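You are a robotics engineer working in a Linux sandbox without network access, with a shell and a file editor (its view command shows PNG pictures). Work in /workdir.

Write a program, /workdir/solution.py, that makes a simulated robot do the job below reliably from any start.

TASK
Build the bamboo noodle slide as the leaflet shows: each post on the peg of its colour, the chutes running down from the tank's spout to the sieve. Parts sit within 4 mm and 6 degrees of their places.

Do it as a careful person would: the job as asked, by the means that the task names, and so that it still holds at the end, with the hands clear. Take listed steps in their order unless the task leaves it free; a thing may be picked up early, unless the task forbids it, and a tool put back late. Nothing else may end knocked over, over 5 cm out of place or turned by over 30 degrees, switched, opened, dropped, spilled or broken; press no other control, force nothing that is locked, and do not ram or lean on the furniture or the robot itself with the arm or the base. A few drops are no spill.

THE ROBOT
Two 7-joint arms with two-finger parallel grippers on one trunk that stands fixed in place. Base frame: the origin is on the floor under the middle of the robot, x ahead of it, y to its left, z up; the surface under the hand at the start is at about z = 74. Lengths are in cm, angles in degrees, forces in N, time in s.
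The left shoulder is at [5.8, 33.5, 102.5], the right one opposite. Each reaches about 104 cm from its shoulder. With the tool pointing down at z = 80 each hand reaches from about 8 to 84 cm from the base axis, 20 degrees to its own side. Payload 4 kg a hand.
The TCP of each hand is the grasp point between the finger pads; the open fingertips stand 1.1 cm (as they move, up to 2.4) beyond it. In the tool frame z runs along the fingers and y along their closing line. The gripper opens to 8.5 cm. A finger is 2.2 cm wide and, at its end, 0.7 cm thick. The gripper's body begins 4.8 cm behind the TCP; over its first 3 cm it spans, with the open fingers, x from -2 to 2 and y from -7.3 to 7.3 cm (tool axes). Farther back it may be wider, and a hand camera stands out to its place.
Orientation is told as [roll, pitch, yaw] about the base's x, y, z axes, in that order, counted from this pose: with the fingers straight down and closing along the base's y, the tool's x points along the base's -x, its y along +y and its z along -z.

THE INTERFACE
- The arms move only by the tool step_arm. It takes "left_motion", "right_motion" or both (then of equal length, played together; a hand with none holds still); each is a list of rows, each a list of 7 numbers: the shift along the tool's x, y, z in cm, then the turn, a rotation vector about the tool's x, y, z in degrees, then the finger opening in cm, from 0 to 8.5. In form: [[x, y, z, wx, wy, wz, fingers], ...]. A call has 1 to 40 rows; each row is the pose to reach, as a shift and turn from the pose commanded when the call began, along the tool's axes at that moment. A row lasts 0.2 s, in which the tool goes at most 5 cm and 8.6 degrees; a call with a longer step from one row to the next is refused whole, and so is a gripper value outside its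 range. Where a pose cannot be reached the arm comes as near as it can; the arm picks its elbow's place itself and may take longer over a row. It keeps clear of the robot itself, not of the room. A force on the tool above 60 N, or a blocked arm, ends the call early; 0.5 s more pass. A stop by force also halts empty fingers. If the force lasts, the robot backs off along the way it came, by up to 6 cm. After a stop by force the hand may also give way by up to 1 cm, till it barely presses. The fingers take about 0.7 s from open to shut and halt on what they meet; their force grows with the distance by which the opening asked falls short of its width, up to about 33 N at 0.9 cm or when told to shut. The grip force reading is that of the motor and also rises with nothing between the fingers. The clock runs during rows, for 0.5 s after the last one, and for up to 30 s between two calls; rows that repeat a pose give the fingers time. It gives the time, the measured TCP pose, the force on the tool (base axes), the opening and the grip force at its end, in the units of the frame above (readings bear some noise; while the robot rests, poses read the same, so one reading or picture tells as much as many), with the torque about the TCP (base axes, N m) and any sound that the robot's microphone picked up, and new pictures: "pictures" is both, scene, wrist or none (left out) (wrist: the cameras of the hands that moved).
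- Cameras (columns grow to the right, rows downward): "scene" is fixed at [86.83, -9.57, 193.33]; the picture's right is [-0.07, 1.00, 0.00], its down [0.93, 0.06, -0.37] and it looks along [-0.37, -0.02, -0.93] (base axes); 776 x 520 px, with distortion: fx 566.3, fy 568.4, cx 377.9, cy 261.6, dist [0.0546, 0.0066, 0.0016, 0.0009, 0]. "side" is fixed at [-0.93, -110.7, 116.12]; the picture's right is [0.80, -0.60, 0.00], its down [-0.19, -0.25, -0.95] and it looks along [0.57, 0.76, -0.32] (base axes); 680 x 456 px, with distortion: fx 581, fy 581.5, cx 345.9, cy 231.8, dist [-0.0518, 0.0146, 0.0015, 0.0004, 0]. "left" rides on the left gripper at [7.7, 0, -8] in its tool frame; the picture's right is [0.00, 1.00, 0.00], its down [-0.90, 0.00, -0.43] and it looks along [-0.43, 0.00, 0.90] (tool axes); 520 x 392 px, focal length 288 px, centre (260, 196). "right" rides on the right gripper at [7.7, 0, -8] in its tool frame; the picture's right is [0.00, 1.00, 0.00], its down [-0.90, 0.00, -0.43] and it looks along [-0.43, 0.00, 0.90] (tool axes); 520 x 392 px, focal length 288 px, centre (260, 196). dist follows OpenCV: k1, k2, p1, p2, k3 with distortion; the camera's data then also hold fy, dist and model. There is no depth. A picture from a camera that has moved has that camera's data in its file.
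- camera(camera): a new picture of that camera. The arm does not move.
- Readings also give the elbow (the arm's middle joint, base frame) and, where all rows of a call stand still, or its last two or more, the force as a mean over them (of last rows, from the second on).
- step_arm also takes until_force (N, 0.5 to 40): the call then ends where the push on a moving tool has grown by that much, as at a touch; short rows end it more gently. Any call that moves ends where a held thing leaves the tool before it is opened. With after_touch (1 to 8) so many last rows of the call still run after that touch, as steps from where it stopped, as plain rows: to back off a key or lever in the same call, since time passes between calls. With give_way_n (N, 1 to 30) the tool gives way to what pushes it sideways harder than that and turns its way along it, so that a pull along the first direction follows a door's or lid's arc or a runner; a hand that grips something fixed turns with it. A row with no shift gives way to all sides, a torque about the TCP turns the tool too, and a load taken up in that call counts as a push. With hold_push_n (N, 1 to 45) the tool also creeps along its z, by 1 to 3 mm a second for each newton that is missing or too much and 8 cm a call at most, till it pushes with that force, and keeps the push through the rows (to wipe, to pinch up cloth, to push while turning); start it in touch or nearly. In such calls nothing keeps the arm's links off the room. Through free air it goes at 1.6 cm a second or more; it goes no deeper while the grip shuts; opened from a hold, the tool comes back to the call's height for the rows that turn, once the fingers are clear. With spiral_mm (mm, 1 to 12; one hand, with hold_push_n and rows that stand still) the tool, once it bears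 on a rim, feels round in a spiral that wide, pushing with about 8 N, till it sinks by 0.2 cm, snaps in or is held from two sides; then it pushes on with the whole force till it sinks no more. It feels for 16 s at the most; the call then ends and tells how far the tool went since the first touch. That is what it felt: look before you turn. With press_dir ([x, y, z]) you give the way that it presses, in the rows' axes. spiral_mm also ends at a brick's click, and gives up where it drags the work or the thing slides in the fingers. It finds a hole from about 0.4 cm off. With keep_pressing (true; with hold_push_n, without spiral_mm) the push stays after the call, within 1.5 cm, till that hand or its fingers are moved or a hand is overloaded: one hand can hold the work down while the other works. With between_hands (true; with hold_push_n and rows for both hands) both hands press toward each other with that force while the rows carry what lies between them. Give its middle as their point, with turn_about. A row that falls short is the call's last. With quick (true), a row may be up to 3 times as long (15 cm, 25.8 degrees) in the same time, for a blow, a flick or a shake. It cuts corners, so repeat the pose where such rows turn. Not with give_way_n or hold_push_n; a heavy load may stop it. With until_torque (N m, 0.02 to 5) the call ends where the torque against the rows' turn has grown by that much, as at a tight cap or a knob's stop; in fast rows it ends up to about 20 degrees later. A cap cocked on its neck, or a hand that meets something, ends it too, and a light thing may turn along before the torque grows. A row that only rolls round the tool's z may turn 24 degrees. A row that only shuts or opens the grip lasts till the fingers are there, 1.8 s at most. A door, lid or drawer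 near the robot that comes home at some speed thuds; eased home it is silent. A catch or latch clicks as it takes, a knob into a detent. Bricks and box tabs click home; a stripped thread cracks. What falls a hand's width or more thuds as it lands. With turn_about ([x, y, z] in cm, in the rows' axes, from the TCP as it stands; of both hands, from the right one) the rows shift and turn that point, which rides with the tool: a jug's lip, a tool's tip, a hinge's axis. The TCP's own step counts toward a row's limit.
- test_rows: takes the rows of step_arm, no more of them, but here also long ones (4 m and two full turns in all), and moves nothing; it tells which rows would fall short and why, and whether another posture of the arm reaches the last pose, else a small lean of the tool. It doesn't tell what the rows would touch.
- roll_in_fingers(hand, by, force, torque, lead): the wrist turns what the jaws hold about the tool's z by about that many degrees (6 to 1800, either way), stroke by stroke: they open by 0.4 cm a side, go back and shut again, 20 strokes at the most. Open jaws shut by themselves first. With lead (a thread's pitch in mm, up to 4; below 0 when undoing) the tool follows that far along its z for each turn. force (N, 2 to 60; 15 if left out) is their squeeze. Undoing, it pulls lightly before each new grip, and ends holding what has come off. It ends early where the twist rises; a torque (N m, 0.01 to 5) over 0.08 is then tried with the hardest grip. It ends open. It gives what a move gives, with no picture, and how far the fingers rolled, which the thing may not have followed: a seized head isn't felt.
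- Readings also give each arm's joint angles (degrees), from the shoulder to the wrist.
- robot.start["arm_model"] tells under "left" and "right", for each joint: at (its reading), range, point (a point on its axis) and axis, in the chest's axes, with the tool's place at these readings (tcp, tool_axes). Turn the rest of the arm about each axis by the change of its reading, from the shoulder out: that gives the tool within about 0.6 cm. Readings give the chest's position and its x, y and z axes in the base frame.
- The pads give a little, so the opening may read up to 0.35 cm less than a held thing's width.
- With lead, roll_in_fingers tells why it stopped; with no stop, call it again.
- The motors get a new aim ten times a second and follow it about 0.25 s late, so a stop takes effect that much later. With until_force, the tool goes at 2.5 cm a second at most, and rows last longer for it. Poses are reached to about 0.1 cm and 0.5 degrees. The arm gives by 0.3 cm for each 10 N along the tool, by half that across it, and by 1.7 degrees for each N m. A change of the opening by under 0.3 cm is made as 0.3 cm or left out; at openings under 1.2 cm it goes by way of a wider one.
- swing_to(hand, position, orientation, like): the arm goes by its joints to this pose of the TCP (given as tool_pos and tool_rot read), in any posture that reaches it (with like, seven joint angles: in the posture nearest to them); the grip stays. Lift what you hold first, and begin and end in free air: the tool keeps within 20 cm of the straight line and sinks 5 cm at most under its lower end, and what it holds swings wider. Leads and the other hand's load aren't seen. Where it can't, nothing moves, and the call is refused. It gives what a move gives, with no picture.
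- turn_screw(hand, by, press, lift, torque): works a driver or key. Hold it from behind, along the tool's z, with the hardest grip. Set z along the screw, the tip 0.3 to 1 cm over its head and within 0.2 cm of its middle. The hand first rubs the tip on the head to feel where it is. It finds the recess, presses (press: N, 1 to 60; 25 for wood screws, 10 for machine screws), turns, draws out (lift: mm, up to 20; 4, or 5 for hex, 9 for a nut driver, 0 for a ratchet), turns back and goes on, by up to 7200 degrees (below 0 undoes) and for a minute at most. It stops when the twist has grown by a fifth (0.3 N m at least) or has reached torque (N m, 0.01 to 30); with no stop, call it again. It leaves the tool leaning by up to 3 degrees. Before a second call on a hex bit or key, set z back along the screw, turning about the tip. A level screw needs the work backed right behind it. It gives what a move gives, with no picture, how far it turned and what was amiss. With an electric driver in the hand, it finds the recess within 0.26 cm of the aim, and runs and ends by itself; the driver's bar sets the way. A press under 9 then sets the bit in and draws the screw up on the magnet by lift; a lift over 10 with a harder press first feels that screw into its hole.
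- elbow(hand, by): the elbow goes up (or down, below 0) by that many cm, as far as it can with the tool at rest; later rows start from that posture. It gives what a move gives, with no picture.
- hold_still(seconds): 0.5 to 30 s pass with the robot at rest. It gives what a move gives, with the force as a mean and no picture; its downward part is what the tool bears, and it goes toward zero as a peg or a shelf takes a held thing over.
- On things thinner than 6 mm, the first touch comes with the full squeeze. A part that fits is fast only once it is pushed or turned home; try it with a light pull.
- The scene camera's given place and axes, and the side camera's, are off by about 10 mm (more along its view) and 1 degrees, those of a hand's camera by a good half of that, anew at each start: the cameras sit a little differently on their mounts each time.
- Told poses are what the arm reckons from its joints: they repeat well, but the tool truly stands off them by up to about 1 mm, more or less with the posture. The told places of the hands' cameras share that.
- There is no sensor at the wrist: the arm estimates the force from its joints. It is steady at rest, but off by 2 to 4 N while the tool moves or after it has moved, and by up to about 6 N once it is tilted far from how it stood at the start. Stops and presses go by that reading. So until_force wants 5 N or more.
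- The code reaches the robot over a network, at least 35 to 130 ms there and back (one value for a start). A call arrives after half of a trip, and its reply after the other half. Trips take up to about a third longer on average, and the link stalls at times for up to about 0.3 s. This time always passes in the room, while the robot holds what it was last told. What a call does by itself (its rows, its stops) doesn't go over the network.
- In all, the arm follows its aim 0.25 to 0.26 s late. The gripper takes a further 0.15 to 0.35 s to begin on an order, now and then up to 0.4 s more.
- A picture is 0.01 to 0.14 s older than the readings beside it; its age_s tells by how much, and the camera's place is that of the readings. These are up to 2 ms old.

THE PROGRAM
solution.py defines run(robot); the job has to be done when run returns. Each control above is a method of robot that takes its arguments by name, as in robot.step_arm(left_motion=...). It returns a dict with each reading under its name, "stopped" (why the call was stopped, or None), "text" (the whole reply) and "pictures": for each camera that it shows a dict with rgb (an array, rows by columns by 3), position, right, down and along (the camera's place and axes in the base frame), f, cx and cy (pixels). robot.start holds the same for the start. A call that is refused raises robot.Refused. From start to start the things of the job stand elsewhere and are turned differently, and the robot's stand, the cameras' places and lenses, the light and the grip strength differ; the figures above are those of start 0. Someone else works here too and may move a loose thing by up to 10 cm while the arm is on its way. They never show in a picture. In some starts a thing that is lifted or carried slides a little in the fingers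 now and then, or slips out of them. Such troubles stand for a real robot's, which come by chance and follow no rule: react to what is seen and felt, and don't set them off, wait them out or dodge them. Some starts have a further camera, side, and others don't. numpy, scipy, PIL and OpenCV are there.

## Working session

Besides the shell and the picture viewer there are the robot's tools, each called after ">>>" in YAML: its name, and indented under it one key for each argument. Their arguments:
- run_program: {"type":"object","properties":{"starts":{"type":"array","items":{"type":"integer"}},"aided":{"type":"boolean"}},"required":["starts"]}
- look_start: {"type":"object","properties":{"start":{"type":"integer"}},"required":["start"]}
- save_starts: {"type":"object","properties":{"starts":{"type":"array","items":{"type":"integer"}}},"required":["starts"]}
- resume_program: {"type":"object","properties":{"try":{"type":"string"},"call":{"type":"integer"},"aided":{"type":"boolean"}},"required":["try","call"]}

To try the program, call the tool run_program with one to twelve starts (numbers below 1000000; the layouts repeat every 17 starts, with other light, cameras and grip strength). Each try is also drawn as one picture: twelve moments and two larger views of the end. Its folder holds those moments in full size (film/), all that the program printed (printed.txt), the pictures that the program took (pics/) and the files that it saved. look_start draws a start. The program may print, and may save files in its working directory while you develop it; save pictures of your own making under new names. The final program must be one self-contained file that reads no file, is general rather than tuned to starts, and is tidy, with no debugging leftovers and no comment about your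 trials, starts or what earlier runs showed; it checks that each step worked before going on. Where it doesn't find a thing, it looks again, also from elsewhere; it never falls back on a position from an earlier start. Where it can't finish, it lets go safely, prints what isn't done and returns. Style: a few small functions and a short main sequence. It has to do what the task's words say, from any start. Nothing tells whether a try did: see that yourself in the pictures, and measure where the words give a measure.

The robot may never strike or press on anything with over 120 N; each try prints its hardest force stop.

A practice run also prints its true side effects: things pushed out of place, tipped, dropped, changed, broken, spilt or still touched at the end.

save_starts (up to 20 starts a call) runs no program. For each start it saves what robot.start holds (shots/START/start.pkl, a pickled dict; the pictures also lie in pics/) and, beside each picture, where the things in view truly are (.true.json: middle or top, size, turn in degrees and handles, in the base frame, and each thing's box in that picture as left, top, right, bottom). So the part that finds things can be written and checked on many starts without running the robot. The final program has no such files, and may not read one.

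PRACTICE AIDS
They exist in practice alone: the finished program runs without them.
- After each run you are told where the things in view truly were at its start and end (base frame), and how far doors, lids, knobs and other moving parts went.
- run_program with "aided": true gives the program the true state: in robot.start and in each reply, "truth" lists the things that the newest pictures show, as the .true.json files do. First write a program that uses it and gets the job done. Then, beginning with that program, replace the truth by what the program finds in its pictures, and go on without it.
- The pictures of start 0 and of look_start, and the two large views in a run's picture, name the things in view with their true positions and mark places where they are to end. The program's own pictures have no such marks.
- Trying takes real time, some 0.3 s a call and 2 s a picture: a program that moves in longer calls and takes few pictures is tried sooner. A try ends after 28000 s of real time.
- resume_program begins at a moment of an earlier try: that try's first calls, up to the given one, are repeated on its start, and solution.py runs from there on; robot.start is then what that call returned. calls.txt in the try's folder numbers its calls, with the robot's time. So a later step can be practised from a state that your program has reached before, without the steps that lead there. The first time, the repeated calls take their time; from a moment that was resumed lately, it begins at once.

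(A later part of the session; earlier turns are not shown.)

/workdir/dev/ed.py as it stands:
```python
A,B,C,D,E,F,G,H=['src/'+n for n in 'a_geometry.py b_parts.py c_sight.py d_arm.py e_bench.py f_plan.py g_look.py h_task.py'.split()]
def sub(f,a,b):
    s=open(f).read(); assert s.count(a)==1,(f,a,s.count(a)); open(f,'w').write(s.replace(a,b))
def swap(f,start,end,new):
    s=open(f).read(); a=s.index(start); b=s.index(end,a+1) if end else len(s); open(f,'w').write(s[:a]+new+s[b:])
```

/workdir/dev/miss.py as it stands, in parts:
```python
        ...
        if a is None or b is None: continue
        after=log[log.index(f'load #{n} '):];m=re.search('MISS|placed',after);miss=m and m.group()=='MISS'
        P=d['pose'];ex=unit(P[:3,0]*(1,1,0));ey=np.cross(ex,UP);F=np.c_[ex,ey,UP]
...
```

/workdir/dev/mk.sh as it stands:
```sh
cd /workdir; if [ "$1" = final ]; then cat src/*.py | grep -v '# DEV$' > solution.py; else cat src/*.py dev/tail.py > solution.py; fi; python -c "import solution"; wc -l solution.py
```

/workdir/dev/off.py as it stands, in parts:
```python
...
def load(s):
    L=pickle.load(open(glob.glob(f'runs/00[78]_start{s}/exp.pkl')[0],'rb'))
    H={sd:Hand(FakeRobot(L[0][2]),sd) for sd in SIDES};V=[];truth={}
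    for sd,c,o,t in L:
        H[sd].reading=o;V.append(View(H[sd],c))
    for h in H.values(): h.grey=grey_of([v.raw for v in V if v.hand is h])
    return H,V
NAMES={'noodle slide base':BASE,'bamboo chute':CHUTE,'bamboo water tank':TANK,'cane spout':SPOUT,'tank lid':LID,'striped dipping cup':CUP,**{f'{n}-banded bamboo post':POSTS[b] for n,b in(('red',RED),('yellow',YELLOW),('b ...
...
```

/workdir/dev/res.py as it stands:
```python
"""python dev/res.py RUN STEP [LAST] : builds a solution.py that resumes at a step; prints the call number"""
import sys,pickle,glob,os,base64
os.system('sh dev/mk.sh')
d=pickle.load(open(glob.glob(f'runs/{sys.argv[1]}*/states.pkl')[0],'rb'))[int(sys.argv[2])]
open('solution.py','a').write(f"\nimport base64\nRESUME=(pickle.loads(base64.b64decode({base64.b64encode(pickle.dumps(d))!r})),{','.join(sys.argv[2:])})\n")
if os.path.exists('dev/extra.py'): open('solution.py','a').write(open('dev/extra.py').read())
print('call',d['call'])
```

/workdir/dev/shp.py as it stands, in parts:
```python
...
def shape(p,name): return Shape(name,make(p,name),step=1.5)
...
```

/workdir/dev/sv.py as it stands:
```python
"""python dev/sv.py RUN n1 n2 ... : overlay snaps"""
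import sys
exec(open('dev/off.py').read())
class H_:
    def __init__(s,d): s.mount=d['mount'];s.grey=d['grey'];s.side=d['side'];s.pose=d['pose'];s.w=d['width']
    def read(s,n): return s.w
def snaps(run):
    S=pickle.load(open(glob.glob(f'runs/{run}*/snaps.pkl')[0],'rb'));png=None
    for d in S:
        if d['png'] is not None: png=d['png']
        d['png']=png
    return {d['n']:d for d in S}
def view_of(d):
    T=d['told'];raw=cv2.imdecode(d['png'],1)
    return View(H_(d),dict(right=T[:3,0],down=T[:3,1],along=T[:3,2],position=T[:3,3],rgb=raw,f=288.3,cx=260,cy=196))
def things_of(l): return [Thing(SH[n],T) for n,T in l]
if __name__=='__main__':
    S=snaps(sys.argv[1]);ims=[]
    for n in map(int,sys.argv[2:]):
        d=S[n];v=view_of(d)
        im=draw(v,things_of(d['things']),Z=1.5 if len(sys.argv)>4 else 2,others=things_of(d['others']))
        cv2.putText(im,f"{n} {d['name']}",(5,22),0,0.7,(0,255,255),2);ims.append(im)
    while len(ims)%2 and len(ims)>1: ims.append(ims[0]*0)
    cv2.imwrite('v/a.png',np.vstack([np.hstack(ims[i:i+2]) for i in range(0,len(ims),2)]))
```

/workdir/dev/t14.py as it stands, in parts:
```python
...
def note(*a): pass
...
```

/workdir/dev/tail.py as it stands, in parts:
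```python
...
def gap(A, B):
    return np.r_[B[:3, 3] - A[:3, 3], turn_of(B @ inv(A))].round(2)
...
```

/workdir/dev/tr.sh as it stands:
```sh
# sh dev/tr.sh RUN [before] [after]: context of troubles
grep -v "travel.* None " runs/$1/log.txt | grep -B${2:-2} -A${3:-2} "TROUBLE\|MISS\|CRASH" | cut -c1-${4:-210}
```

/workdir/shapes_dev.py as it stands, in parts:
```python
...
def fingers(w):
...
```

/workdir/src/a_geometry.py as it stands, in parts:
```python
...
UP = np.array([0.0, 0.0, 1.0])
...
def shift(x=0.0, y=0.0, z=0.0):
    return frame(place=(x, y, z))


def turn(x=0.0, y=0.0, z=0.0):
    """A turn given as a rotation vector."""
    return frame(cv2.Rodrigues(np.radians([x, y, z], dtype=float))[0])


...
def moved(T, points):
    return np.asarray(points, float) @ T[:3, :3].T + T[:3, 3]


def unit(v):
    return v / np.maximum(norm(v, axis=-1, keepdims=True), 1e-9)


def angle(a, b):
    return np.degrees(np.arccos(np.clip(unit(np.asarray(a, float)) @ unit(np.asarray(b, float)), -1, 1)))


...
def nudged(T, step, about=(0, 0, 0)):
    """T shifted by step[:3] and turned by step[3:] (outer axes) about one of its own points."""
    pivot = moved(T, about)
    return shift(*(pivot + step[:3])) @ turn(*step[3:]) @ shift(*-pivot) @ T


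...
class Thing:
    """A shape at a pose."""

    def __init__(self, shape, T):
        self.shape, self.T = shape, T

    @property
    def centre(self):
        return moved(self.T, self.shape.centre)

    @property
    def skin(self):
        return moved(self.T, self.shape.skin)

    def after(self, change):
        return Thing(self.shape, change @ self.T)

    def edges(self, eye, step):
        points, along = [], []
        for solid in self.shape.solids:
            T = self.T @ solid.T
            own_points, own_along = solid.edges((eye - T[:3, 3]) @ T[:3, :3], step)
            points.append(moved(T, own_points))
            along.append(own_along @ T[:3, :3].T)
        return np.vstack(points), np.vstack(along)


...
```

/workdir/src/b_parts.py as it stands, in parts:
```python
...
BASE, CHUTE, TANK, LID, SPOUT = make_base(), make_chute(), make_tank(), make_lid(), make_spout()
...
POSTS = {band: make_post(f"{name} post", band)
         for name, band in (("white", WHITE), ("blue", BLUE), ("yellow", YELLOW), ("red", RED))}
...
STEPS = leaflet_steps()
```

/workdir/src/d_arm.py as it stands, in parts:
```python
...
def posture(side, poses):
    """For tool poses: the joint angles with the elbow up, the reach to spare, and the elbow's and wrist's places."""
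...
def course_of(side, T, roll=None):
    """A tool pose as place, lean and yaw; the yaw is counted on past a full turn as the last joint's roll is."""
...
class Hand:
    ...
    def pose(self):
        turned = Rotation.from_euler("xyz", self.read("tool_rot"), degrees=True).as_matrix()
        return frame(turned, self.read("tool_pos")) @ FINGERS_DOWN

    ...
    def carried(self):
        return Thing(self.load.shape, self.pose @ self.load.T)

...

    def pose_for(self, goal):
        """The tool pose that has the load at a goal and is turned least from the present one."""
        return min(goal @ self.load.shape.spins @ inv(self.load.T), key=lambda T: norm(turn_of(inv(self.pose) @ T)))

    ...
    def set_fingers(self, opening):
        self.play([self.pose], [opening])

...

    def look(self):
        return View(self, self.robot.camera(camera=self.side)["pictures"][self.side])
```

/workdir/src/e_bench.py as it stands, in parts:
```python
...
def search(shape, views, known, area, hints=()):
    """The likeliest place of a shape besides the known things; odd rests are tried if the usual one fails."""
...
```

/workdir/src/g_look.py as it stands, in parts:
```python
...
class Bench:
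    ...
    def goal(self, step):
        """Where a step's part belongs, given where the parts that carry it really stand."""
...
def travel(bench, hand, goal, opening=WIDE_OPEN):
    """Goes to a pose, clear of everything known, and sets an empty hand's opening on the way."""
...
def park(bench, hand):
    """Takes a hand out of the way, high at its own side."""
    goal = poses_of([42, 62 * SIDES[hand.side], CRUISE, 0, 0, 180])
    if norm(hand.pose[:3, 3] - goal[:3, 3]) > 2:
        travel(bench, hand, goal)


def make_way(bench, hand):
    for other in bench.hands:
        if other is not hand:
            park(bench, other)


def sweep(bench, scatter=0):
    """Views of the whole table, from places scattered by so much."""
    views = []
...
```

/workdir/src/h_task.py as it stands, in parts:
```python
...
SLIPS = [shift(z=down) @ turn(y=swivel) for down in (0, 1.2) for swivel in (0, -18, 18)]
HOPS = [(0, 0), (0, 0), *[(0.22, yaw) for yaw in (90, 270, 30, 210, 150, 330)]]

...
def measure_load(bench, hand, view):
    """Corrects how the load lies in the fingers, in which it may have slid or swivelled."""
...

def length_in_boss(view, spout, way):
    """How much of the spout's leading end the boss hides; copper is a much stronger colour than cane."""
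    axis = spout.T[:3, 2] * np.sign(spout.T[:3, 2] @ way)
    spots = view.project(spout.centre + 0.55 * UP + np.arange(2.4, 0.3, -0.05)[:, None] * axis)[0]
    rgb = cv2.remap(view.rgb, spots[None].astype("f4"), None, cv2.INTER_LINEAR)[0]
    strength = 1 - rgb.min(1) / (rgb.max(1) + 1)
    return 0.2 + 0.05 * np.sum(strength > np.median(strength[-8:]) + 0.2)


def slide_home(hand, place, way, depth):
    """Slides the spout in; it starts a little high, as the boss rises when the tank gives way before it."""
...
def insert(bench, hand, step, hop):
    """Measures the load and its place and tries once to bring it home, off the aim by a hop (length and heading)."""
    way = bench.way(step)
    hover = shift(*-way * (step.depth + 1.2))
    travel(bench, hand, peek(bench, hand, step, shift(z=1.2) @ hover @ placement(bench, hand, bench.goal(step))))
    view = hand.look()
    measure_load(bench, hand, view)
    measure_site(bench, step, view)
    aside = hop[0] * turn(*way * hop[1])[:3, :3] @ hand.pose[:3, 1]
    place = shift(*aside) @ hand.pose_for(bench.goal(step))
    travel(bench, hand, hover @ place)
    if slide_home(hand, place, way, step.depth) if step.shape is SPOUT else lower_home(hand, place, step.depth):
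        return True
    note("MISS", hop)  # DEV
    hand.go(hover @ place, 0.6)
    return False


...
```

```bash
cd /workdir; sh dev/tr.sh 023_start21 2 1 260 | head -44; echo -----; sh dev/tr.sh 023_start18 7 4 200 | head -30
```

```text
[26 50s] TROUBLE 0 the left hand was stopped on its way
[49 95s] TROUBLE 0 the left hand was stopped on its way
[71 138s] TROUBLE 0 the left hand was stopped on its way
[94 184s] TROUBLE 0 the left hand was stopped on its way
[117 228s] TROUBLE 0 the left hand was stopped on its way
[143 276s] TROUBLE 0 the left hand was stopped on its way
[165 319s] TROUBLE 0 the left hand was stopped on its way
[190 367s] TROUBLE 0 the left hand was stopped on its way
[229 460s] base base [43.63 -9.27 75.7 ] yaw -87.2 tilt 0.0 [ 24.5 -69.   92.   50.5] leaflet [72.32 -3.99 87.46] yaw 4.7 tilt 0.0 post tray [45.96 22.41 74.95] yaw 0.1 tilt 0.0 chute tray [ 48.7  -42.37  74.4 ] yaw -2.4 tilt 0.0
--
[269 568s] grasp None 5.51 5.56 20.0 [-0.1   0.07 -0.06  0.23  0.13  0.06]
[271 572s] travel right [ 43.3  -12.96  82.66] stopped in row 5 (right hand): the held thing left the tool; the commanded pose is now the measured one [  -1.34  -42.57   -5.65   -0.04   -0.11 -101.94] [ 49.3  55.8 -36.3  65.3  62.2  54.2 110.2]
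[271 572s] TROUBLE 2 the right hand was stopped on its way
[278 596s] search 0.63 cup [44.8  29.39 77.07] yaw -0.3 tilt 0.7 
--
[282 612s] measure #12 0.61 [ 0.22 -0.03  0.   -0.   -0.    0.  ] cup [45.02 29.36 77.08] yaw -0.3 tilt 0.0 
[284 617s] grasp None 5.4 5.56 17.6 [ 0.02 -0.07 -0.05 -0.05  0.09  0.11]
[285 618s] TROUBLE 2 the cup did not lift
[292 638s] search 0.59 cup [45.25 30.05 77.09] yaw 180.0 tilt 0.7 
-----
[98 245s] STEP 5
[98 245s] plan 5 left 3.1 red post [50.99 -1.77 77.3 ] yaw 179.9 tilt 0.0 [50.99 -1.77 79.02  0.   -0.   89.92] [ 41.47 -22.79  79.82  -0.    -0.    90.95] False
[101 258s] measure #22 0.57 [-0.07 -0.06  0.   -0.    0.   -0.  ] red post [50.92 -1.83 77.3 ] yaw 179.9 tilt 0.0 true [51.0, -2.0, 77.3] -90.0 0
[103 262s] grasp None 2.41 2.38 19.9 [-0.04  0.06 -0.01  0.2   0.4  -0.18]
[106 268s] load #23 0.63 [-0.01  0.03 -0.18  0.17  0.34  0.  ] 2.41 red post [ 41.4  -22.83  82.4 ] yaw -179.2 tilt 0.4 true [41.5, -23.0, 82.3] -89.0 0
[106 268s] site #24 0.34 [ 0.06 -0.1   0.    0.   -0.    0.05] base [ 50.64 -24.65  75.71] yaw -89.0 tilt 0.0 true [50.6, -24.8, 75.7] -89.0 0
[108 273s] touch True 1.74 [ 0.6 -2.4  1.1] [-0.03  0.01  1.74 -0.34  0.03 -0.18]
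[108 273s] MISS (0, 0)
[111 276s] load #25 0.61 [ 0.05  0.03 -0.04  0.03 -0.11 -0.  ] 2.41 red post [ 41.47 -22.96  82.3 ] yaw -179.2 tilt 0.4 true [41.6, -23.1, 82.1] -89.0 0
[111 276s] site #26 0.34 [ 0.02 -0.02  0.    0.   -0.    0.05] base [ 50.66 -24.66  75.71] yaw -89.0 tilt 0.0 true [50.6, -24.8, 75.7] -89.0 0
[113 280s] touch True 1.82 [-1.2 -1.4  0.7] [-0.04 -0.01  1.82 -0.13  0.2   0.18]
[113 280s] MISS (0, 0)
[116 282s] load #27 0.59 [ 0.06  0.04  0.01 -0.01 -0.76 -0.  ] 2.41 red post [ 41.55 -22.9   82.31] yaw -179.2 tilt 0.6 true [41.7, -23.0, 82.1] -89.0 1
[116 282s] site #28 0.34 [-0.03 -0.02  0.    0.   -0.   -0.01] base [ 50.64 -24.69  75.71] yaw -89.0 tilt 0.0 true [50.6, -24.8, 75.7] -89.0 0
[118 286s] touch True 1.99 [ 1.1 -1.2  1.3] [ 0.06 -0.08  1.99  0.03 -0.29  0.29]
[118 286s] MISS (0.22, 90)
[121 289s] load #29 0.63 [-0.01 -0.07 -0.01 -0.06  0.01 -0.  ] 2.41 red post [ 41.58 -22.93  82.33] yaw -179.2 tilt 0.2 true [41.7, -23.0, 82.2] -89.0 0
[121 289s] site #30 0.33 [ 0.02 -0.02  0.    0.   -0.    0.03] base [ 50.65 -24.71  75.71] yaw -88.9 tilt 0.0 true [50.6, -24.8, 75.7] -89.0 0
[123 293s] touch True 1.96 [ 1. -2.  1.] [ 0.05 -0.06  1.96 -0.48 -0.24  0.07]
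[123 293s] MISS (0.22, 270)
[126 296s] load #31 0.61 [ 0.01  0.02  0.02  0.03 -1.55  0.  ] 2.41 red post [ 41.58 -22.97  82.32] yaw -178.9 tilt 1.5 true [41.7, -23.1, 82.2] -89.0 2
[126 296s] site #32 0.36 [-0.02  0.01  0.    0.   -0.   -0.  ] base [ 50.63 -24.69  75.71] yaw -88.9 tilt 0.0 true [50.6, -24.8, 75.7] -89.0 0
[128 300s] touch True 0.14 [ 2.6 -2.6  1.5] [ 0.06 -0.02  0.14 -0.03 -0.16  0.08]
[131 303s] placed #33 5 0.51 [-0.05  0.12  0.   -0.   -0.    0.  ] [-0.05  0.12  0.  ] red post [ 41.47 -22.82  78.1 ] yaw -178.9 tilt 0.0 true [41.5, -23.0, 78.1] -88.0 0
--
[163 376s] site #44 0.36 [ 0.19 -0.18  0.    0.    0.    0.2 ] base [ 50.79 -24.69  75.71] yaw -88.8 tilt 0.0 true [50.6, -24.8, 75.7] -89.0 0
[163 376s] support #45 0.45 [ 0.08 -0.06  0.    0.    0.   -0.  ] red post [ 41.89 -34.05  77.94] yaw 166.2 tilt 0.6 true [41.7, -34.0, 78.1] 99.0 0
[163 376s] support #46 0.44 [ 0.  0. -0. -0.  0. -0.] red post [ 41.62 -22.84  78.1 ] yaw -178.8 tilt 0.0 true [41.5, -23.0, 78.1] -88.0 0
[165 381s] touch True 0.51 [-1.   1.6 -0.4] [-0.02  0.12  0.51  0.18  0.14 -0.02]
[166 382s] press 0.34 [-1.2  2.7  8.9] [ 0.22  0.16  0.34  0.08 -0.16 -0.02]
```

```bash
cd /workdir; grep -B2 "TROUBLE 0" runs/023_start21/log.txt | cut -c1-200 | head -12; sed -n '26p' runs/023_start21/replies.txt | cut -c1-1100; echo; sed -n '285p' runs/023_start21/replies.txt | cut -c1-400;  echo; grep -A8 "166 382s" runs/023_start18/log.txt | cut -c1-200
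```

```text
[23 48s] travel left [ 55.     0.6  107.41] None [ 0.38 -0.64 -0.06  0.4   0.1  -0.12] [175.2 -54.2  90.   59.4  51.2  95.1  29. ]
[26 50s] travel left [ 44.    -1.6  107.41] None [-10.55  -2.91  -0.14   1.04   0.34 177.06] [175.3 -51.3  96.1  59.2  45.9  92.7  28.7]
[26 50s] TROUBLE 0 the left hand was stopped on its way
--
[47 92s] travel left [ 42.87  17.32 107.41] None [-0.03 -0.    0.02  0.    0.19  0.15] [141.4 -15.3 117.8  93.8   1.1  73.5  67.7]
[49 95s] travel left [ 55.14   0.25 107.41] None [ 0.7  -1.07  0.14 -0.2  -0.19 -0.15] [175.5 -53.4  92.2  59.3  49.5  94.7  29.6]
[49 95s] TROUBLE 0 the left hand was stopped on its way
--
[69 135s] travel left [ 40.92  15.81 107.41] None [ 0.03 -0.05  0.02 -0.1   0.1  -0.32] [140.5 -12.3 116.1  96.4  -1.3  72.6  66.8]
[71 138s] travel left [ 54.62  -0.6  107.41] None [ 0.97 -1.19  0.09  0.4  -0.    0.3 ] [175.5 -51.1  95.8  60.9  45.7  91.7  30.4]
[71 138s] TROUBLE 0 the left hand was stopped on its way
--
26 step_arm {'left_motion': (27, [2.74, 10.64, 0.73, 42.75, -0.15, -174.72, 8.5])} time_s: 50.1 | left_tool_pos: [54.55, 1.31, 107.55] | left_tool_rot: [0.7, 13.8, 93.1] | left_contact_force: [1.3, -0.7, 0.1] | left_torque: [0.05, 0.07, -0.1] | left_gripper_width: 8.53 | left_grip_force: 0.0 | left_joint angles: [175.3, -51.3, 96.1, 59.2, 45.9, 92.7, 28.7] | left_elbow: [38.4, 34.43, 129.3] | left hand out of reach, approached as far as the arm can: row 3 (row 3: joint 1 at its end (1 is at the shoulder); short by 0.5 cm and 5.0 degrees) | right_tool_pos: [42.08, -61.97, 107.97] | right_tool_rot: [0.1, 0.0, -179.9] | right_contact_force: [-0.1, 0.0, -0.1] | right_torque: [-0.19, -0.24, -0.02] | right_gripper_width: 8.53 | right_grip_force: 0.1 | right_joint angles: [-58.0, 23.7, -30.5, 73.6, 11.9, 85.7, 28.8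] | right_elbow: [14.3, -47.41, 141.1] | left joints allow a turn about the tool's z of: [150.0, -200.0] | chest position: [0.01, 0.0, 102.5] | chest axes: [[1.0, 0.0, 0.0], [0.0, 1.0, 0.0], [0.0, 0.0, 1.0]]

285 step_arm {'right_motion': (5, [-2.01, 0.0, -3.46, -0.0, -0.0, -0.0, 4.36])} time_s: 618.2 | left_tool_pos: [42.06, 62.04, 107.87] | left_tool_rot: [0.1, -0.3, -179.9] | left_contact_force: [-0.6, 0.5, 1.1] | left_torque: [-0.14, -0.14, -0.05] | left_gripper_width: 8.53 | left_grip_force: 0.1 | left_joint angles: [-15.6, 23.0, 36.7, 75.1, -13.3, 86.5, 50.9] | left_elbow: [22.0, 38.2, 141.1] | r

[166 382s] press 0.34 [-1.2  2.7  8.9] [ 0.22  0.16  0.34  0.08 -0.16 -0.02]
[169 386s] placed #47 8 0.46 [-0.79  0.39 -0.14  1.7  -8.35 -4.37] [-0.79  0.39 -0.14] chute [ 40.59 -28.19  81.9 ] yaw 87.0 tilt 8.5 true [40.5, -28.3, 82.6] 86.0 12
[170 390s] travel right [ 44.29 -26.39  99.6 ] None [-0.05 -0.1  -0.01  0.18 -0.37 -0.41] [-11.5  13.9 -24.6 101.7   4.6  62.8  26.1]
[172 394s] travel right [ 43.41 -31.4   99.6 ] None [ 0.05 -0.08  0.    0.26  0.15  0.3 ] [  0.1  11.2  -6.3 103.9   5.4  63.5 -68.9]
[174 398s] travel right [ 33.26 -35.64 101.91] None [ 0.    0.09 -0.06  0.07  0.06 -0.08] [ -11.7   -8.2    5.3  120.6  -11.    61.1 -118.2]
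[175 398s] placed #48 8 0.38 [-0.88  0.36 -0.01  0.22 -7.54 -4.61] [-0.88  0.36 -0.01] chute [ 40.54 -28.16  82.04] yaw 86.6 tilt 7.5 true [40.5, -28.3, 82.6] 86.0 12
[175 398s] TROUBLE 8 the chute does not sit in its place
[175 398s] plan 8 left 1.1 chute [ 40.54 -28.16  82.04] yaw 86.6 tilt 7.5 [ 40.15 -29.49  84.37 -15.09  -6.48  85.61] [ 41.77 -29.86  84.42 -15.    -0.32  91.23] False
[176 406s] travel right [ 42. -62. 108.] None [-0.03  0.03  0.15 -0.1  -0.2   0.  ] [-30.1  21.   13.5  74.8  -4.8  85.   43.3]
```

```bash
cd /workdir; grep "travel left" runs/023_start21/log.txt | sed -E 's/None \[[^]]*\]//' | cut -c1-120 | sed -n '1,8p;28,44p'; head -1 runs/023_start21/replies.txt | grep -o "left_joint angles[^|]*| left_elbow[^|]*"; grep -c " elbow " runs/023_start21/replies.txt;  sed -n '285p' runs/023_start21/replies.txt | grep -o "stopped[^|]*"; for r in runs/0{19,2}*; do echo -n "$r: "; grep "\] travel" $r/log.txt | sed -E 's/.*\[ *([^]]*)\]$/\1/' | awk '{a=$3<0?-$3:$3; if(a>m)m=a; b=$1<0?-$1:$1; if(b>n)n=b} END {printf "j1 %d j3 %d; ", n, m}'; grep -c "^[0-9]* elbow " $r/replies.txt; done
```

```text
[1 6s] travel left [ 42.  62. 108.]  [104.7 -28.3 122.7  76.   23.6  88.1  20.4]
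[18 40s] travel left [ 62.    29.6  107.41]  [148.6 -49.  106.8  53.7  34.9  97.1  67.1]
[21 45s] travel left [ 42.    17.6  107.41]  [149.4 -10.2 132.4  95.2  -5.7  74.   75. ]
[23 48s] travel left [ 55.     0.6  107.41]  [175.2 -54.2  90.   59.4  51.2  95.1  29. ]
[26 50s] travel left [ 44.    -1.6  107.41]  [175.3 -51.3  96.1  59.2  45.9  92.7  28.7]
[27 54s] travel left [ 42.  62. 108.]  [ 97.5 -40.   96.4  76.5  40.   95.9   6.4]
[45 90s] travel left [ 61.97  30.38 107.41]  [151.8 -42.5 127.1  53.9  19.3  93.   77. ]
[47 92s] travel left [ 42.87  17.32 107.41]  [141.4 -15.3 117.8  93.8   1.1  73.5  67.7]
[161 314s] travel left [ 67.51  28.04 107.41]  [163.2 -52.  127.2  32.5  26.9 102.4  76.8]
[163 316s] travel left [ 42.63  18.73 107.41]  [135.2 -16.1 111.9  94.8   2.6  73.8  67.6]
[165 319s] travel left [ 59.18  -3.65 107.41]  [175.6 -53.1  93.6  57.6  48.7  94.9  31.6]
[166 324s] travel left [ 42.  62. 108.]  [ 97.7 -41.5  94.8  76.4  41.6  97.1   4.6]
[184 359s] travel left [ 67.11  23.44 107.41]  [166.7 -50.4 128.6  35.6  24.7  99.9  72.8]
[186 362s] travel left [ 40.33  16.62 107.41]  [137.  -11.5 114.3  97.4  -2.1  72.9  68.6]
[188 364s] travel left [ 54.84   7.27 107.41]  [172.3 -36.6 126.5  64.8  18.   82.5  51.6]
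[190 367s] travel left [ 47.86  -4.28 107.41]  [175.4 -52.2  91.   60.6  52.4 100.6 -19.2]
[191 371s] travel left [ 42.  62. 108.]  [ 98.7 -49.2  82.7  75.7  50.8 104.6  -2.2]
[208 405s] travel left [ 67.77  25.56 107.41]  [165.3 -53.5 121.4  31.7  32.4 103.2  73.2]
[210 408s] travel left [ 36.26  20.32 107.41]  [100.9 -13.9  77.5 104.6   1.1  72.8  66.6]
[212 414s] travel left [ 58.43  -4.72 107.41]  [ 33.9  44.5  12.7  36.6 -21.3  93.2  62.4]
[214 420s] travel left [ 42.33   4.96 107.41]  [  74.6   35.1   60.1   68.   -17.1   97.3 -110.2]
[217 424s] travel left [ 60.98  15.65 107.41]  [  34.1   45.1   32.6   38.3   -9.5  103.7 -101.1]
[219 427s] travel left [ 37.11  30.81 107.41]  [  50.9    1.9   35.2  101.3   12.5   81.1 -108.1]
[221 436s] travel left [53.78 -0.87 98.55]  [ 36.7  44.6  18.6  53.3 -24.1  89.7 -61.1]
[223 443s] travel left [ 40.03 -12.41  96.24]  [ 42.1  40.3 -18.   65.5   8.1  75.4  81.8]
left_joint angles: [104.7, -28.3, 122.7, 76.0, 23.6, 88.1, 20.4] | left_elbow: [12.39, 51.51, 139.8] 
24
stopped in row 5 (right hand): the held thing left the tool; the commanded pose is now the measured one
runs/019_start10: j1 87 j3 58; 2
runs/019_start11: j1 68 j3 91; 4
runs/019_start12: j1 55 j3 58; 1
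runs/019_start13: j1 63 j3 48; 3
runs/020_start0: j1 66 j3 69; 2
runs/020_start14: j1 70 j3 93; 4
runs/020_start15: j1 73 j3 70; 4
runs/020_start16: j1 66 j3 88; 7
runs/021_start12: j1 85 j3 87; 3
runs/021_start2: j1 71 j3 80; 7
runs/021_start3: j1 72 j3 65; 4
runs/021_start4: j1 63 j3 81; 6
runs/022_start2: j1 51 j3 32; 0
runs/023_start17: j1 72 j3 65; 4
runs/023_start18: j1 61 j3 54; 3
runs/023_start19: j1 72 j3 77; 6
runs/023_start20: j1 73 j3 78; 3
runs/023_start21: j1 175 j3 135; 24
runs/023_start22: j1 70 j3 63; 3
```

```bash
cd /workdir; cat > dev/ms.py <<'EOF'
"""miss counts by part"""
import re,glob,sys,collections
C=collections.defaultdict(list)
for f in sum((glob.glob(f'runs/{p}*/log.txt') for p in sys.argv[1:]),[]):
    k=None
    for l in open(f):
        if '] plan ' in l: k=[l.split()[3],0]
        if k and 'MISS' in l: k[1]+=1
        if k and '] placed' in l: C[int(k[0])].append(k[1]);k=None
for k in sorted(C): print(k,len(C[k]),[x for x in C[k] if x])
EOF
python dev/ms.py 019 02; grep -h "\] press" runs/019*/log.txt runs/02*/log.txt | awk '$4>0.22 {print $4}' | tr '\n' ' '
```

```text
0 18 []
1 18 []
2 18 []
3 18 []
4 18 []
5 18 [3, 5, 4]
6 18 []
7 17 []
8 18 [1, 2, 1, 3, 3, 1]
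9 17 []
10 17 []
11 18 [1, 1]
12 17 []
13 17 []
14 17 [1, 1, 5, 1, 1]
15 17 []
16 17 []
17 17 [1]
0.39 0.28 0.33 0.54 0.34 0.44 
```

```bash
cd /workdir; export OMP_NUM_THREADS=1 OPENBLAS_NUM_THREADS=1; cat > dev/t20.py <<'EOF'
"""relative error of load and site for posts, with the true base fitted to the final posts"""
import re
exec(open('dev/sv.py').read().split("if __name__")[0])
def TT(d):
    T=d['truth'];return (T['things'] if isinstance(T,dict) else T) or []
def true_base(S):
    last=[d for d in S.values() if d['name']=='site'][-1];b=last['things'][0][1]
    P={}
    for d in S.values():
        if d['n']<last['n']-40: continue
        for t in TT(d):
            for k,st in enumerate(STEPS):
                if NAMES.get(t['name']) is st.shape and st.shape in POSTS.values() and norm(moved(b@st.T,st.shape.centre)-t['centre'])<0.5: P.setdefault(k,[]).append(t['centre'][:2])
    if len(P)<6: return None
    f=lambda x:np.concatenate([(shift(*x[:2])@b@turn(z=x[2])@STEPS[k].T)[:2,3]-np.mean(v,0) for k,v in P.items()])
    x=least_squares(f,np.zeros(3)).x
    return shift(*x[:2])@b@turn(z=x[2])
def cases():
    for run in sorted(glob.glob('runs/01[579]*')+glob.glob('runs/02[013-9]*')):
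        S=snaps(run[5:]);log=open(run+'/log.txt').read();B=true_base(S)
        if B is None: continue
        for n,d in S.items():
            if d['name']!='load' or S.get(n+1,{}).get('name')!='site': continue
            th=things_of(d['things'])[0];i=log.index(f'load #{n} ');k=int(re.findall(r'\] plan (\d+)',log[:i])[-1])
            c=[np.array(t['centre']) for t in TT(d) if NAMES.get(t['name']) is th.shape and norm(np.array(t['centre'])-th.centre)<1]
            first='MISS' not in log[log.rindex('] plan',0,i):i]
            m=re.search('MISS|placed',log[i:])
            if c and m: yield run,n,k,S,B,th,c[0],m.group()=='MISS',first
if __name__=='__main__':
    R={}
    for run,n,k,S,B,th,c,miss,first in cases():
        d=S[n];P=d['pose'];ex=unit(P[:3,0]*(1,1,0));F=np.c_[ex,np.cross(ex,UP),UP]
        b=S[n+1]['things'][0][1];es=((b@STEPS[k].T)[:3,3]-(B@STEPS[k].T)[:3,3])@F;el=(th.centre-c)@F
        if first: R.setdefault(k,[]).append(np.r_[el,es[:2],(el-es)[:2],miss])
        if miss and k in(5,11): print(run[-7:],n,k,d['side'],round(course_of(d['side'],P)[5]),round(angle(P[:3,2],-UP)),'load',el,'site',es[:2],'rel',(el-es)[:2],'in tool',moved(inv(P),th.centre))
    for k in sorted(R): r=np.array(R[k]);print(k,len(r),r.mean(0),r.std(0)[:-1])
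EOF
python dev/t20.py
```

```text
_start7 51 11 left 89 15 load [ 0.11 -0.02 -0.1 ] site [ 0.03 -0.08] rel [0.08 0.06] in tool [-0.76 -0.03  4.24]
start11 25 5 left 255 15 load [-0.06  0.05  0.13] site [-0.17  0.15] rel [ 0.11 -0.1 ] in tool [0.09 0.05 0.72]
start11 27 5 left 255 15 load [-0.06  0.04  0.06] site [-0.13  0.12] rel [ 0.07 -0.08] in tool [0.13 0.06 0.75]
start11 29 5 left 256 15 load [0.   0.03 0.07] site [-0.12  0.1 ] rel [ 0.12 -0.07] in tool [0.11 0.02 0.76]
start16 69 11 right 91 15 load [-0.04  0.01  0.14] site [-0.17  0.03] rel [ 0.14 -0.02] in tool [-1.09 -0.01  4.17]
start12 52 11 right 186 15 load [-0.04 -0.1   0.2 ] site [-0.11 -0.03] rel [ 0.07 -0.07] in tool [-0.96 -0.09  4.32]
start18 23 5 left 91 0 load [-0.17  0.1   0.1 ] site [-0.1  -0.02] rel [-0.07  0.12] in tool [-0.06  0.08  1.55]
start18 25 5 left 91 0 load [-0.14  0.13  0.2 ] site [-0.07 -0.04] rel [-0.07  0.16] in tool [-0.01  0.11  1.5 ]
start18 27 5 left 91 0 load [-0.1   0.15  0.21] site [-0.05 -0.01] rel [-0.05  0.16] in tool [0.03 0.14 1.51]
start18 29 5 left 91 1 load [-0.07  0.11  0.13] site [-0.03 -0.03] rel [-0.04  0.14] in tool [0.02 0.08 1.51]
1 11 [-0.02 -0.04 -0.01 -0.03 -0.03  0.01 -0.02  0.  ] [0.07 0.08 0.04 0.06 0.08 0.03 0.03]
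2 13 [-0.01 -0.    0.    0.01 -0.   -0.01  0.    0.  ] [0.07 0.07 0.04 0.07 0.06 0.04 0.03]
4 24 [-0.1   0.   -0.05 -0.02 -0.05 -0.07  0.05  0.  ] [0.08 0.09 0.06 0.09 0.08 0.05 0.05]
5 24 [-0.11  0.02  0.   -0.06 -0.01 -0.05  0.03  0.08] [0.1  0.1  0.08 0.09 0.11 0.06 0.05]
6 24 [-0.05  0.01  0.01 -0.   -0.03 -0.05  0.04  0.  ] [0.08 0.05 0.05 0.07 0.06 0.05 0.03]
7 24 [-0.08 -0.   -0.04 -0.04 -0.04 -0.04  0.04  0.  ] [0.09 0.14 0.08 0.1  0.11 0.05 0.05]
8 26 [ 0.02  0.03  0.04  0.01  0.06  0.01 -0.03  0.31] [0.12 0.08 0.08 0.05 0.08 0.1  0.06]
9 24 [ 0.05 -0.03  0.09  0.01 -0.04  0.04  0.02  0.  ] [0.08 0.1  0.04 0.06 0.08 0.06 0.04]
10 24 [-0.09 -0.03  0.01 -0.06 -0.03 -0.03  0.01  0.  ] [0.06 0.08 0.04 0.05 0.06 0.05 0.05]
11 25 [-0.06 -0.   -0.03 -0.04 -0.01 -0.02  0.01  0.12] [0.1  0.07 0.1  0.1  0.06 0.06 0.05]
12 24 [-0.06 -0.02 -0.03 -0.06 -0.    0.   -0.01  0.  ] [0.06 0.09 0.06 0.06 0.06 0.05 0.06]
13 24 [-0.05  0.03  0.02 -0.05  0.02 -0.    0.    0.  ] [0.07 0.1  0.05 0.05 0.07 0.06 0.06]
14 24 [ 0.04  0.02  0.05  0.01  0.03  0.03 -0.02  0.25] [0.09 0.07 0.04 0.06 0.07 0.07 0.04]
15 23 [-0.04  0.    0.04 -0.02  0.02 -0.02 -0.01  0.  ] [0.06 0.07 0.06 0.07 0.07 0.05 0.05]
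16 23 [-0.05  0.01 -0.02 -0.02  0.01 -0.03 -0.    0.  ] [0.06 0.12 0.07 0.06 0.11 0.06 0.07]
17 22 [-0.06 -0.02 -0.02 -0.01  0.   -0.05 -0.03  0.05] [0.08 0.08 0.07 0.07 0.09 0.08 0.06]
```

```bash
cd /workdir; export OMP_NUM_THREADS=1 OPENBLAS_NUM_THREADS=1; cat > /tmp/e.py <<'EOF'
exec(open('dev/ed.py').read())
sub(H, "def length_in_boss(", '''def on_both_posts(bench, hand, step):
    """Whether both legs of the held chute are home; if one has caught, the chute may settle between loose fingers."""
    legs, shut = [moved(inv(step.T) @ STEPS[k].T, point) for k, point in step.anchors], hand.opening
    for openings in ((), (hand.grip.width + 0.4, shut)):
        for opening in openings:
            hand.set_fingers(opening)
        measure_load(bench, hand, hand.look())
        note("legs", (moved(hand.carried.T, legs) - moved(bench.goal(step), legs)).ravel())  # DEV
        if (moved(hand.carried.T, legs) - moved(bench.goal(step), legs))[:, 2].max() < 0.45:
            return True
    return False


def length_in_boss(''')
sub(H, '''    if slide_home(hand, place, way, step.depth) if step.shape is SPOUT else lower_home(hand, place, step.depth):
        return True
''', '''    home = slide_home(hand, place, way, step.depth) if step.shape is SPOUT else lower_home(hand, place, step.depth)
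    if home and (step.shape is not CHUTE or on_both_posts(bench, hand, step)):
        return True
''')
sub(H, "(0.22, yaw)", "(0.19, yaw)")
sub(D, '''    def pose_for(''', '''    @property
    def twisted(self):
        """Whether the shoulder has rolled over into a posture that leaves little room to move."""
        return abs(self.read("joint angles")[2]) > 80

    def pose_for(''')
sub(D, '''    def look(self):''', '''    def untwist(self):
        """Swings the arm into its usual posture; the tool needs free air around it."""
        usual = posture(self.side, self.pose[None])[0][0]
        self.reading = self.robot.swing_to(hand=self.side, position=list(self.read("tool_pos")),
                                           orientation=list(self.read("tool_rot")), like=usual.tolist())

    def look(self):''')
sub(G, '''        travel(bench, hand, goal)


def make_way(bench, hand):
    for other in bench.hands:
        if other is not hand:
''', '''        travel(bench, hand, goal)
    if hand.twisted and not hand.load:
        hand.untwist()
        note("untwist", hand.read("joint angles"), gap(goal, hand.pose))  # DEV


def make_way(bench, hand):
    """Readies a hand for work: the other one is parked, and so is this one if its arm is twisted."""
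    for other in sorted(bench.hands, key=lambda other: other is hand):
        if other is not hand or hand.twisted:
''')
EOF
python /tmp/e.py; cat > dev/extra.py <<'EOF'

real_lower = lower_home
COUNT = Counter()
def lower_home(hand, place, depth):
    if hand.load.shape is CHUTE:
        key = round(place[2, 3]); COUNT[key] += 1
        if COUNT[key] == 1:
            T = place @ hand.load.T; near = min((-5.5, 5.5), key=lambda x: norm(moved(T, (x, 0, 0)) - place[:3, 3]))
            place = nudged(T, np.array([0, 0, 0, 0, 0, 2.3]), (near, 0, 0)) @ inv(hand.load.T)
    return real_lower(hand, place, depth)
EOF
python dev/res.py 023_start18 8 14
```

```text
1910 solution.py
call 156
```

>>> resume_program:
  try: "023_start18"
  call: 156
  aided: true

```text
start 18: the program ran to its end; ended at 582 s after 113 calls; force stops 0; side effects: none; picture: runs/024_start18/film.png
truly, at the start (base frame, cm): noodle slide base middle [50.6, -24.8, 75.7], turned -89.0 degrees; red-banded bamboo post middle [51.0, -2.0, 77.3], turned -90.0 degrees; red-banded bamboo post middle [55.5, -4.5, 77.3], turned 112.0 degrees; yellow-banded bamboo post middle [51.0, 4.2, 79.2], turned -90.0 degrees; yellow-banded bamboo post middle [28.3, 11.4, 78.4], turned 20.0 degrees; blue-banded bamboo post middle [51.0, 10.4, 81.1], turned -90.0 degrees; blue-banded bamboo post middle [57.8, 10.4, 81.1], turned -90.0 degrees; white-banded bamboo post middle [51.0, 16.6, 82.8], turned -90.0 degrees; white-banded bamboo post middle [57.8, 16.6, 82.8], turned -90.0 degrees; bamboo chute middle [47.2, -54.1, 77.2], turned 90.0 degrees; bamboo chute middle [54.0, -54.1, 77.2], turned 90.0 degrees; bamboo chute middle [60.8, -54.1, 77.2], turned -90.0 degrees; bamboo water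 tank middle [60.2, 26.8, 78.0], turned 53.0 degrees; cane spout middle [26.7, 16.7, 74.6], turned 113.0 degrees; tank lid middle [35.2, 6.7, 76.1], turned -90.0 degrees; striped dipping cup middle [45.5, 9.0, 77.1], turned -179.0 degrees
truly, at the end (base frame, cm): noodle slide base middle [50.6, -24.8, 75.7], turned -89.0 degrees; red-banded bamboo post middle [41.5, -23.0, 78.1], turned -88.0 degrees; red-banded bamboo post middle [41.7, -34.0, 78.1], turned 99.0 degrees; yellow-banded bamboo post middle [57.2, -35.2, 80.0], turned -89.0 degrees; yellow-banded bamboo post middle [46.2, -35.3, 80.0], turned 20.0 degrees; blue-banded bamboo post middle [58.8, -19.7, 81.9], turned -89.0 degrees; blue-banded bamboo post middle [58.9, -30.7, 81.9], turned 76.0 degrees; white-banded bamboo post middle [56.1, -12.6, 83.6], turned -104.0 degrees; white-banded bamboo post middle [61.3, -12.4, 83.6], turned -89.0 degrees; bamboo chute middle [41.6, -28.5, 82.0], turned 91.0 degrees; bamboo chute middle [58.9, -25.2, 89.6], turned -89.0 degrees; bamboo chute middle [51.7, -35.3, 85.8], turned -179.0 degrees; bamboo water tank middle [60.2, 26.8, 78.0], turned 53.0 degrees; cane spout middle [26.7, 16.7, 74.6], turned 113.0 degrees; tank lid middle [35.2, 6.7, 76.1], turned -90.0 degrees; striped dipping cup middle [50.3, -28.8, 77.9], turned 122.0 degrees
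      ~~~~~~~~^^^^^^^^^^^^^^
  File "solution.py", line 1842, in run
    build(bench, robot.Refused)
    ~~~~~^^^^^^^^^^^^^^^^^^^^^^
  File "solution.py", line 1813, in build
    advance(bench)
    ~~~~~~~^^^^^^^
  File "solution.py", line 1784, in advance
    checkpoint(bench, bench.to_do()[0] if bench.to_do() else 18)  # DEV
    ~~~~~~~~~~^^^^^^^^^^^^^^^^^^^^^^^^^^^^^^^^^^^^^^^^^^^^^^^^^^
  File "solution.py", line 1892, in checkpoint
    if RESUME and len(RESUME) > 2 and index > RESUME[2]: raise SystemExit
                                                         ^^^^^^^^^^^^^^^^
SystemExit
```

```bash
cd /workdir; grep "plan 8\|plan 9\|plan 14\|touch\|press\|legs\|MISS\|TROUBLE\|load.*chute\|placed.*chute" runs/024_start18/log.txt | cut -c1-170; rm dev/extra.py
```

```text
[156 0s] plan 8 right 2.7 chute [ 47.29 -53.98  77.27] yaw 90.1 tilt 0.0 [ 47.29 -52.3   79.65  -0.    -0.   270.08] [ 41.49 -26.64  84.45   0.    -0.   270.66] False
[163 376s] load #2 0.62 [-0.   -0.08  0.04 -0.26  0.63 -0.09] 4.18 chute [ 34.54 -32.17  85.41] yaw 90.7 tilt 0.7 true [34.5, -32.3, 85.4] 90.0 0
[165 380s] touch True 1.01 [-0.9  0.1  0.3] [ 0.01 -0.08  1.01  0.02  0.14 -1.1 ]
[165 380s] MISS (0, 0)
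[168 384s] load #6 0.62 [-0.01  0.   -0.01  0.15  0.55  0.05] 4.18 chute [ 34.75 -32.48  85.45] yaw 91.4 tilt 0.6 true [34.7, -32.6, 85.4] 91.0 1
[170 389s] touch True 0.89 [-1.4 -0.1  0.3] [ 0.03 -0.04  0.89  0.08 -0.21 -0.36]
[170 389s] MISS (0, 0)
[173 393s] load #10 0.59 [-0.05  0.01 -0.06  0.59  3.18  0.06] 4.18 chute [ 34.8  -32.39  85.38] yaw 91.4 tilt 3.3 true [34.8, -32.5, 85.4] 91.0 3
[175 398s] touch True 1.03 [-0.3 -1.   1.7] [-0.   -0.02  1.03  0.16 -0.02 -1.27]
[175 398s] MISS (0.19, 90)
[178 402s] load #14 0.59 [ 0.02 -0.03 -0.04 -0.17  0.32 -0.01] 4.18 chute [ 35.26 -28.48  85.51] yaw 91.3 tilt 0.5 true [35.2, -28.6, 85.5] 91.0 1
[180 407s] touch True 0.01 [-0.4 -0.4  0.1] [ 0.01 -0.06  0.01 -0.01 -0.19  0.13]
[181 407s] load #18 0.55 [-0.01  0.01 -0.01 -0.08  0.32  0.03] 4.18 chute [ 41.74 -28.4   82.08] yaw 91.3 tilt 0.4 true [41.7, -28.5, 82.1] 91.0 1
[181 407s] legs [ 0.05  0.14 -0.02  0.03  0.14  0.04]
[184 411s] placed #19 8 0.56 [-0.03  0.1  -0.    0.   -0.   -0.07] [-0.03  0.1  -0.  ] chute [ 41.67 -28.44  82.07] yaw 91.1 tilt 0.0 true [41.6, -28.5, 82.0] 91.0 0
[184 411s] plan 9 right 2.7 chute [ 60.95 -53.85  77.27] yaw -90.0 tilt 0.0 [ 60.95 -52.33  79.65   0.    -0.   270.01] [ 53.39 -35.13  88.25   0.    -0.   180.94] False
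[191 426s] load #21 0.66 [-0.05 -0.13 -0.03 -0.25 -0.    0.08] 4.18 chute [ 47.72 -28.06  89.24] yaw -178.7 tilt 0.5 true [47.7, -28.3, 89.2] -179.0 1
[193 432s] touch True 0.09 [-0.9  0.2  1.7] [-0.    0.04  0.09  0.24  0.01 -0.2 ]
[194 432s] load #25 0.7 [ 0.   -0.01  0.04 -0.3  -0.22  0.18] 4.18 chute [ 51.77 -35.2   85.93] yaw -177.2 tilt 0.2 true [51.7, -35.4, 85.9] -177.0 0
[194 432s] legs [-0.01  0.03  0.04 -0.   -0.34  0.08]
[197 436s] placed #26 9 0.77 [-0.    0.03  0.   -0.    0.    0.35] [-0.    0.03  0.  ] chute [ 51.76 -35.02  85.87] yaw -178.7 tilt 0.0 true [51.7, -35.2, 85.8] -179.0 0
[206 456s] touch True 0.09 [-1.1 -0.6  0. ] [ 0.05  0.01  0.09 -0.14  0.1   0.28]
[218 482s] touch True 0.12 [-1.2 -0.9  1.9] [ 0.01 -0.05  0.12 -0.04  0.03  0.17]
[230 504s] touch True 0.02 [-0.6 -0.2  1.3] [ 0.07 -0.01  0.02  0.17 -0.27  0.22]
[242 529s] touch True 0.12 [-0.2  0.7  0.8] [ 0.06 -0.08  0.12  0.18  0.02 -0.  ]
[245 532s] plan 14 right 0.0 chute [ 54.13 -53.96  77.27] yaw 90.2 tilt 0.0 [ 54.14 -55.48  79.65   0.    -0.    90.15] [ 58.91 -23.46  92.05   0.    -0.   270.79] False
[253 556s] load #44 0.63 [ 0.13 -0.07  0.   -0.48  0.13 -0.62] 4.18 chute [ 52.09 -28.74  92.97] yaw -88.7 tilt 0.2 true [52.1, -28.9, 92.9] -89.0 0
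[255 562s] touch True 0.45 [ 0.5 -0.2  3.1] [ 0.03  0.05  0.45  0.03  0.12 -0.61]
[256 563s] press 0.43 [-0.7  0.4 10.3] [ 0.06  0.1   0.43  0.05 -0.28 -0.61]
[257 563s] load #48 0.62 [ 0.09 -0.02 -0.04  1.09 -4.74  0.19] 4.18 chute [ 59.15 -25.01  90.26] yaw -87.7 tilt 4.8 true [59.1, -25.2, 90.2] -88.0 5
[257 563s] legs [ 0.05 -0.16  0.15  0.35 -0.11  1.05]
[260 567s] load #49 0.8 [ 0.19  0.01  0.03  1.43 -0.06  0.1 ] 4.18 chute [ 59.1  -24.79  90.27] yaw -87.7 tilt 5.3 true [59.1, -25.0, 90.2] -88.0 6
[260 567s] legs [-0.04  0.06  0.16  0.26  0.11  1.07]
[260 567s] MISS (0, 0)
[263 572s] load #50 0.7 [-0.02  0.02  0.03  0.37 -0.03  0.06] 4.18 chute [ 65.91 -29.02  92.97] yaw -89.3 tilt 0.6 true [65.9, -29.2, 93.0] -89.0 0
[265 578s] touch True -0.03 [-0.4 -1.   1.8] [ 0.02 -0.04 -0.03  0.32 -0.26  0.13]
[266 578s] load #54 0.79 [ 0.03  0.01 -0.06  0.01 -0.05  0.02] 4.18 chute [ 58.87 -25.    89.69] yaw -88.9 tilt 0.4 true [58.9, -25.2, 89.6] -89.0 0
[266 578s] legs [ 0.03  0.    0.05  0.06  0.   -0.  ]
[269 582s] placed #55 14 0.69 [ 0.04  0.01  0.    0.   -0.    0.13] [0.04 0.01 0.  ] chute [ 58.87 -24.99  89.67] yaw -88.9 tilt 0.0 true [58.9, -25.2, 89.6] -89.0 0
```

```bash
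cd /workdir; sh dev/mk.sh
```

```text
1910 solution.py
```

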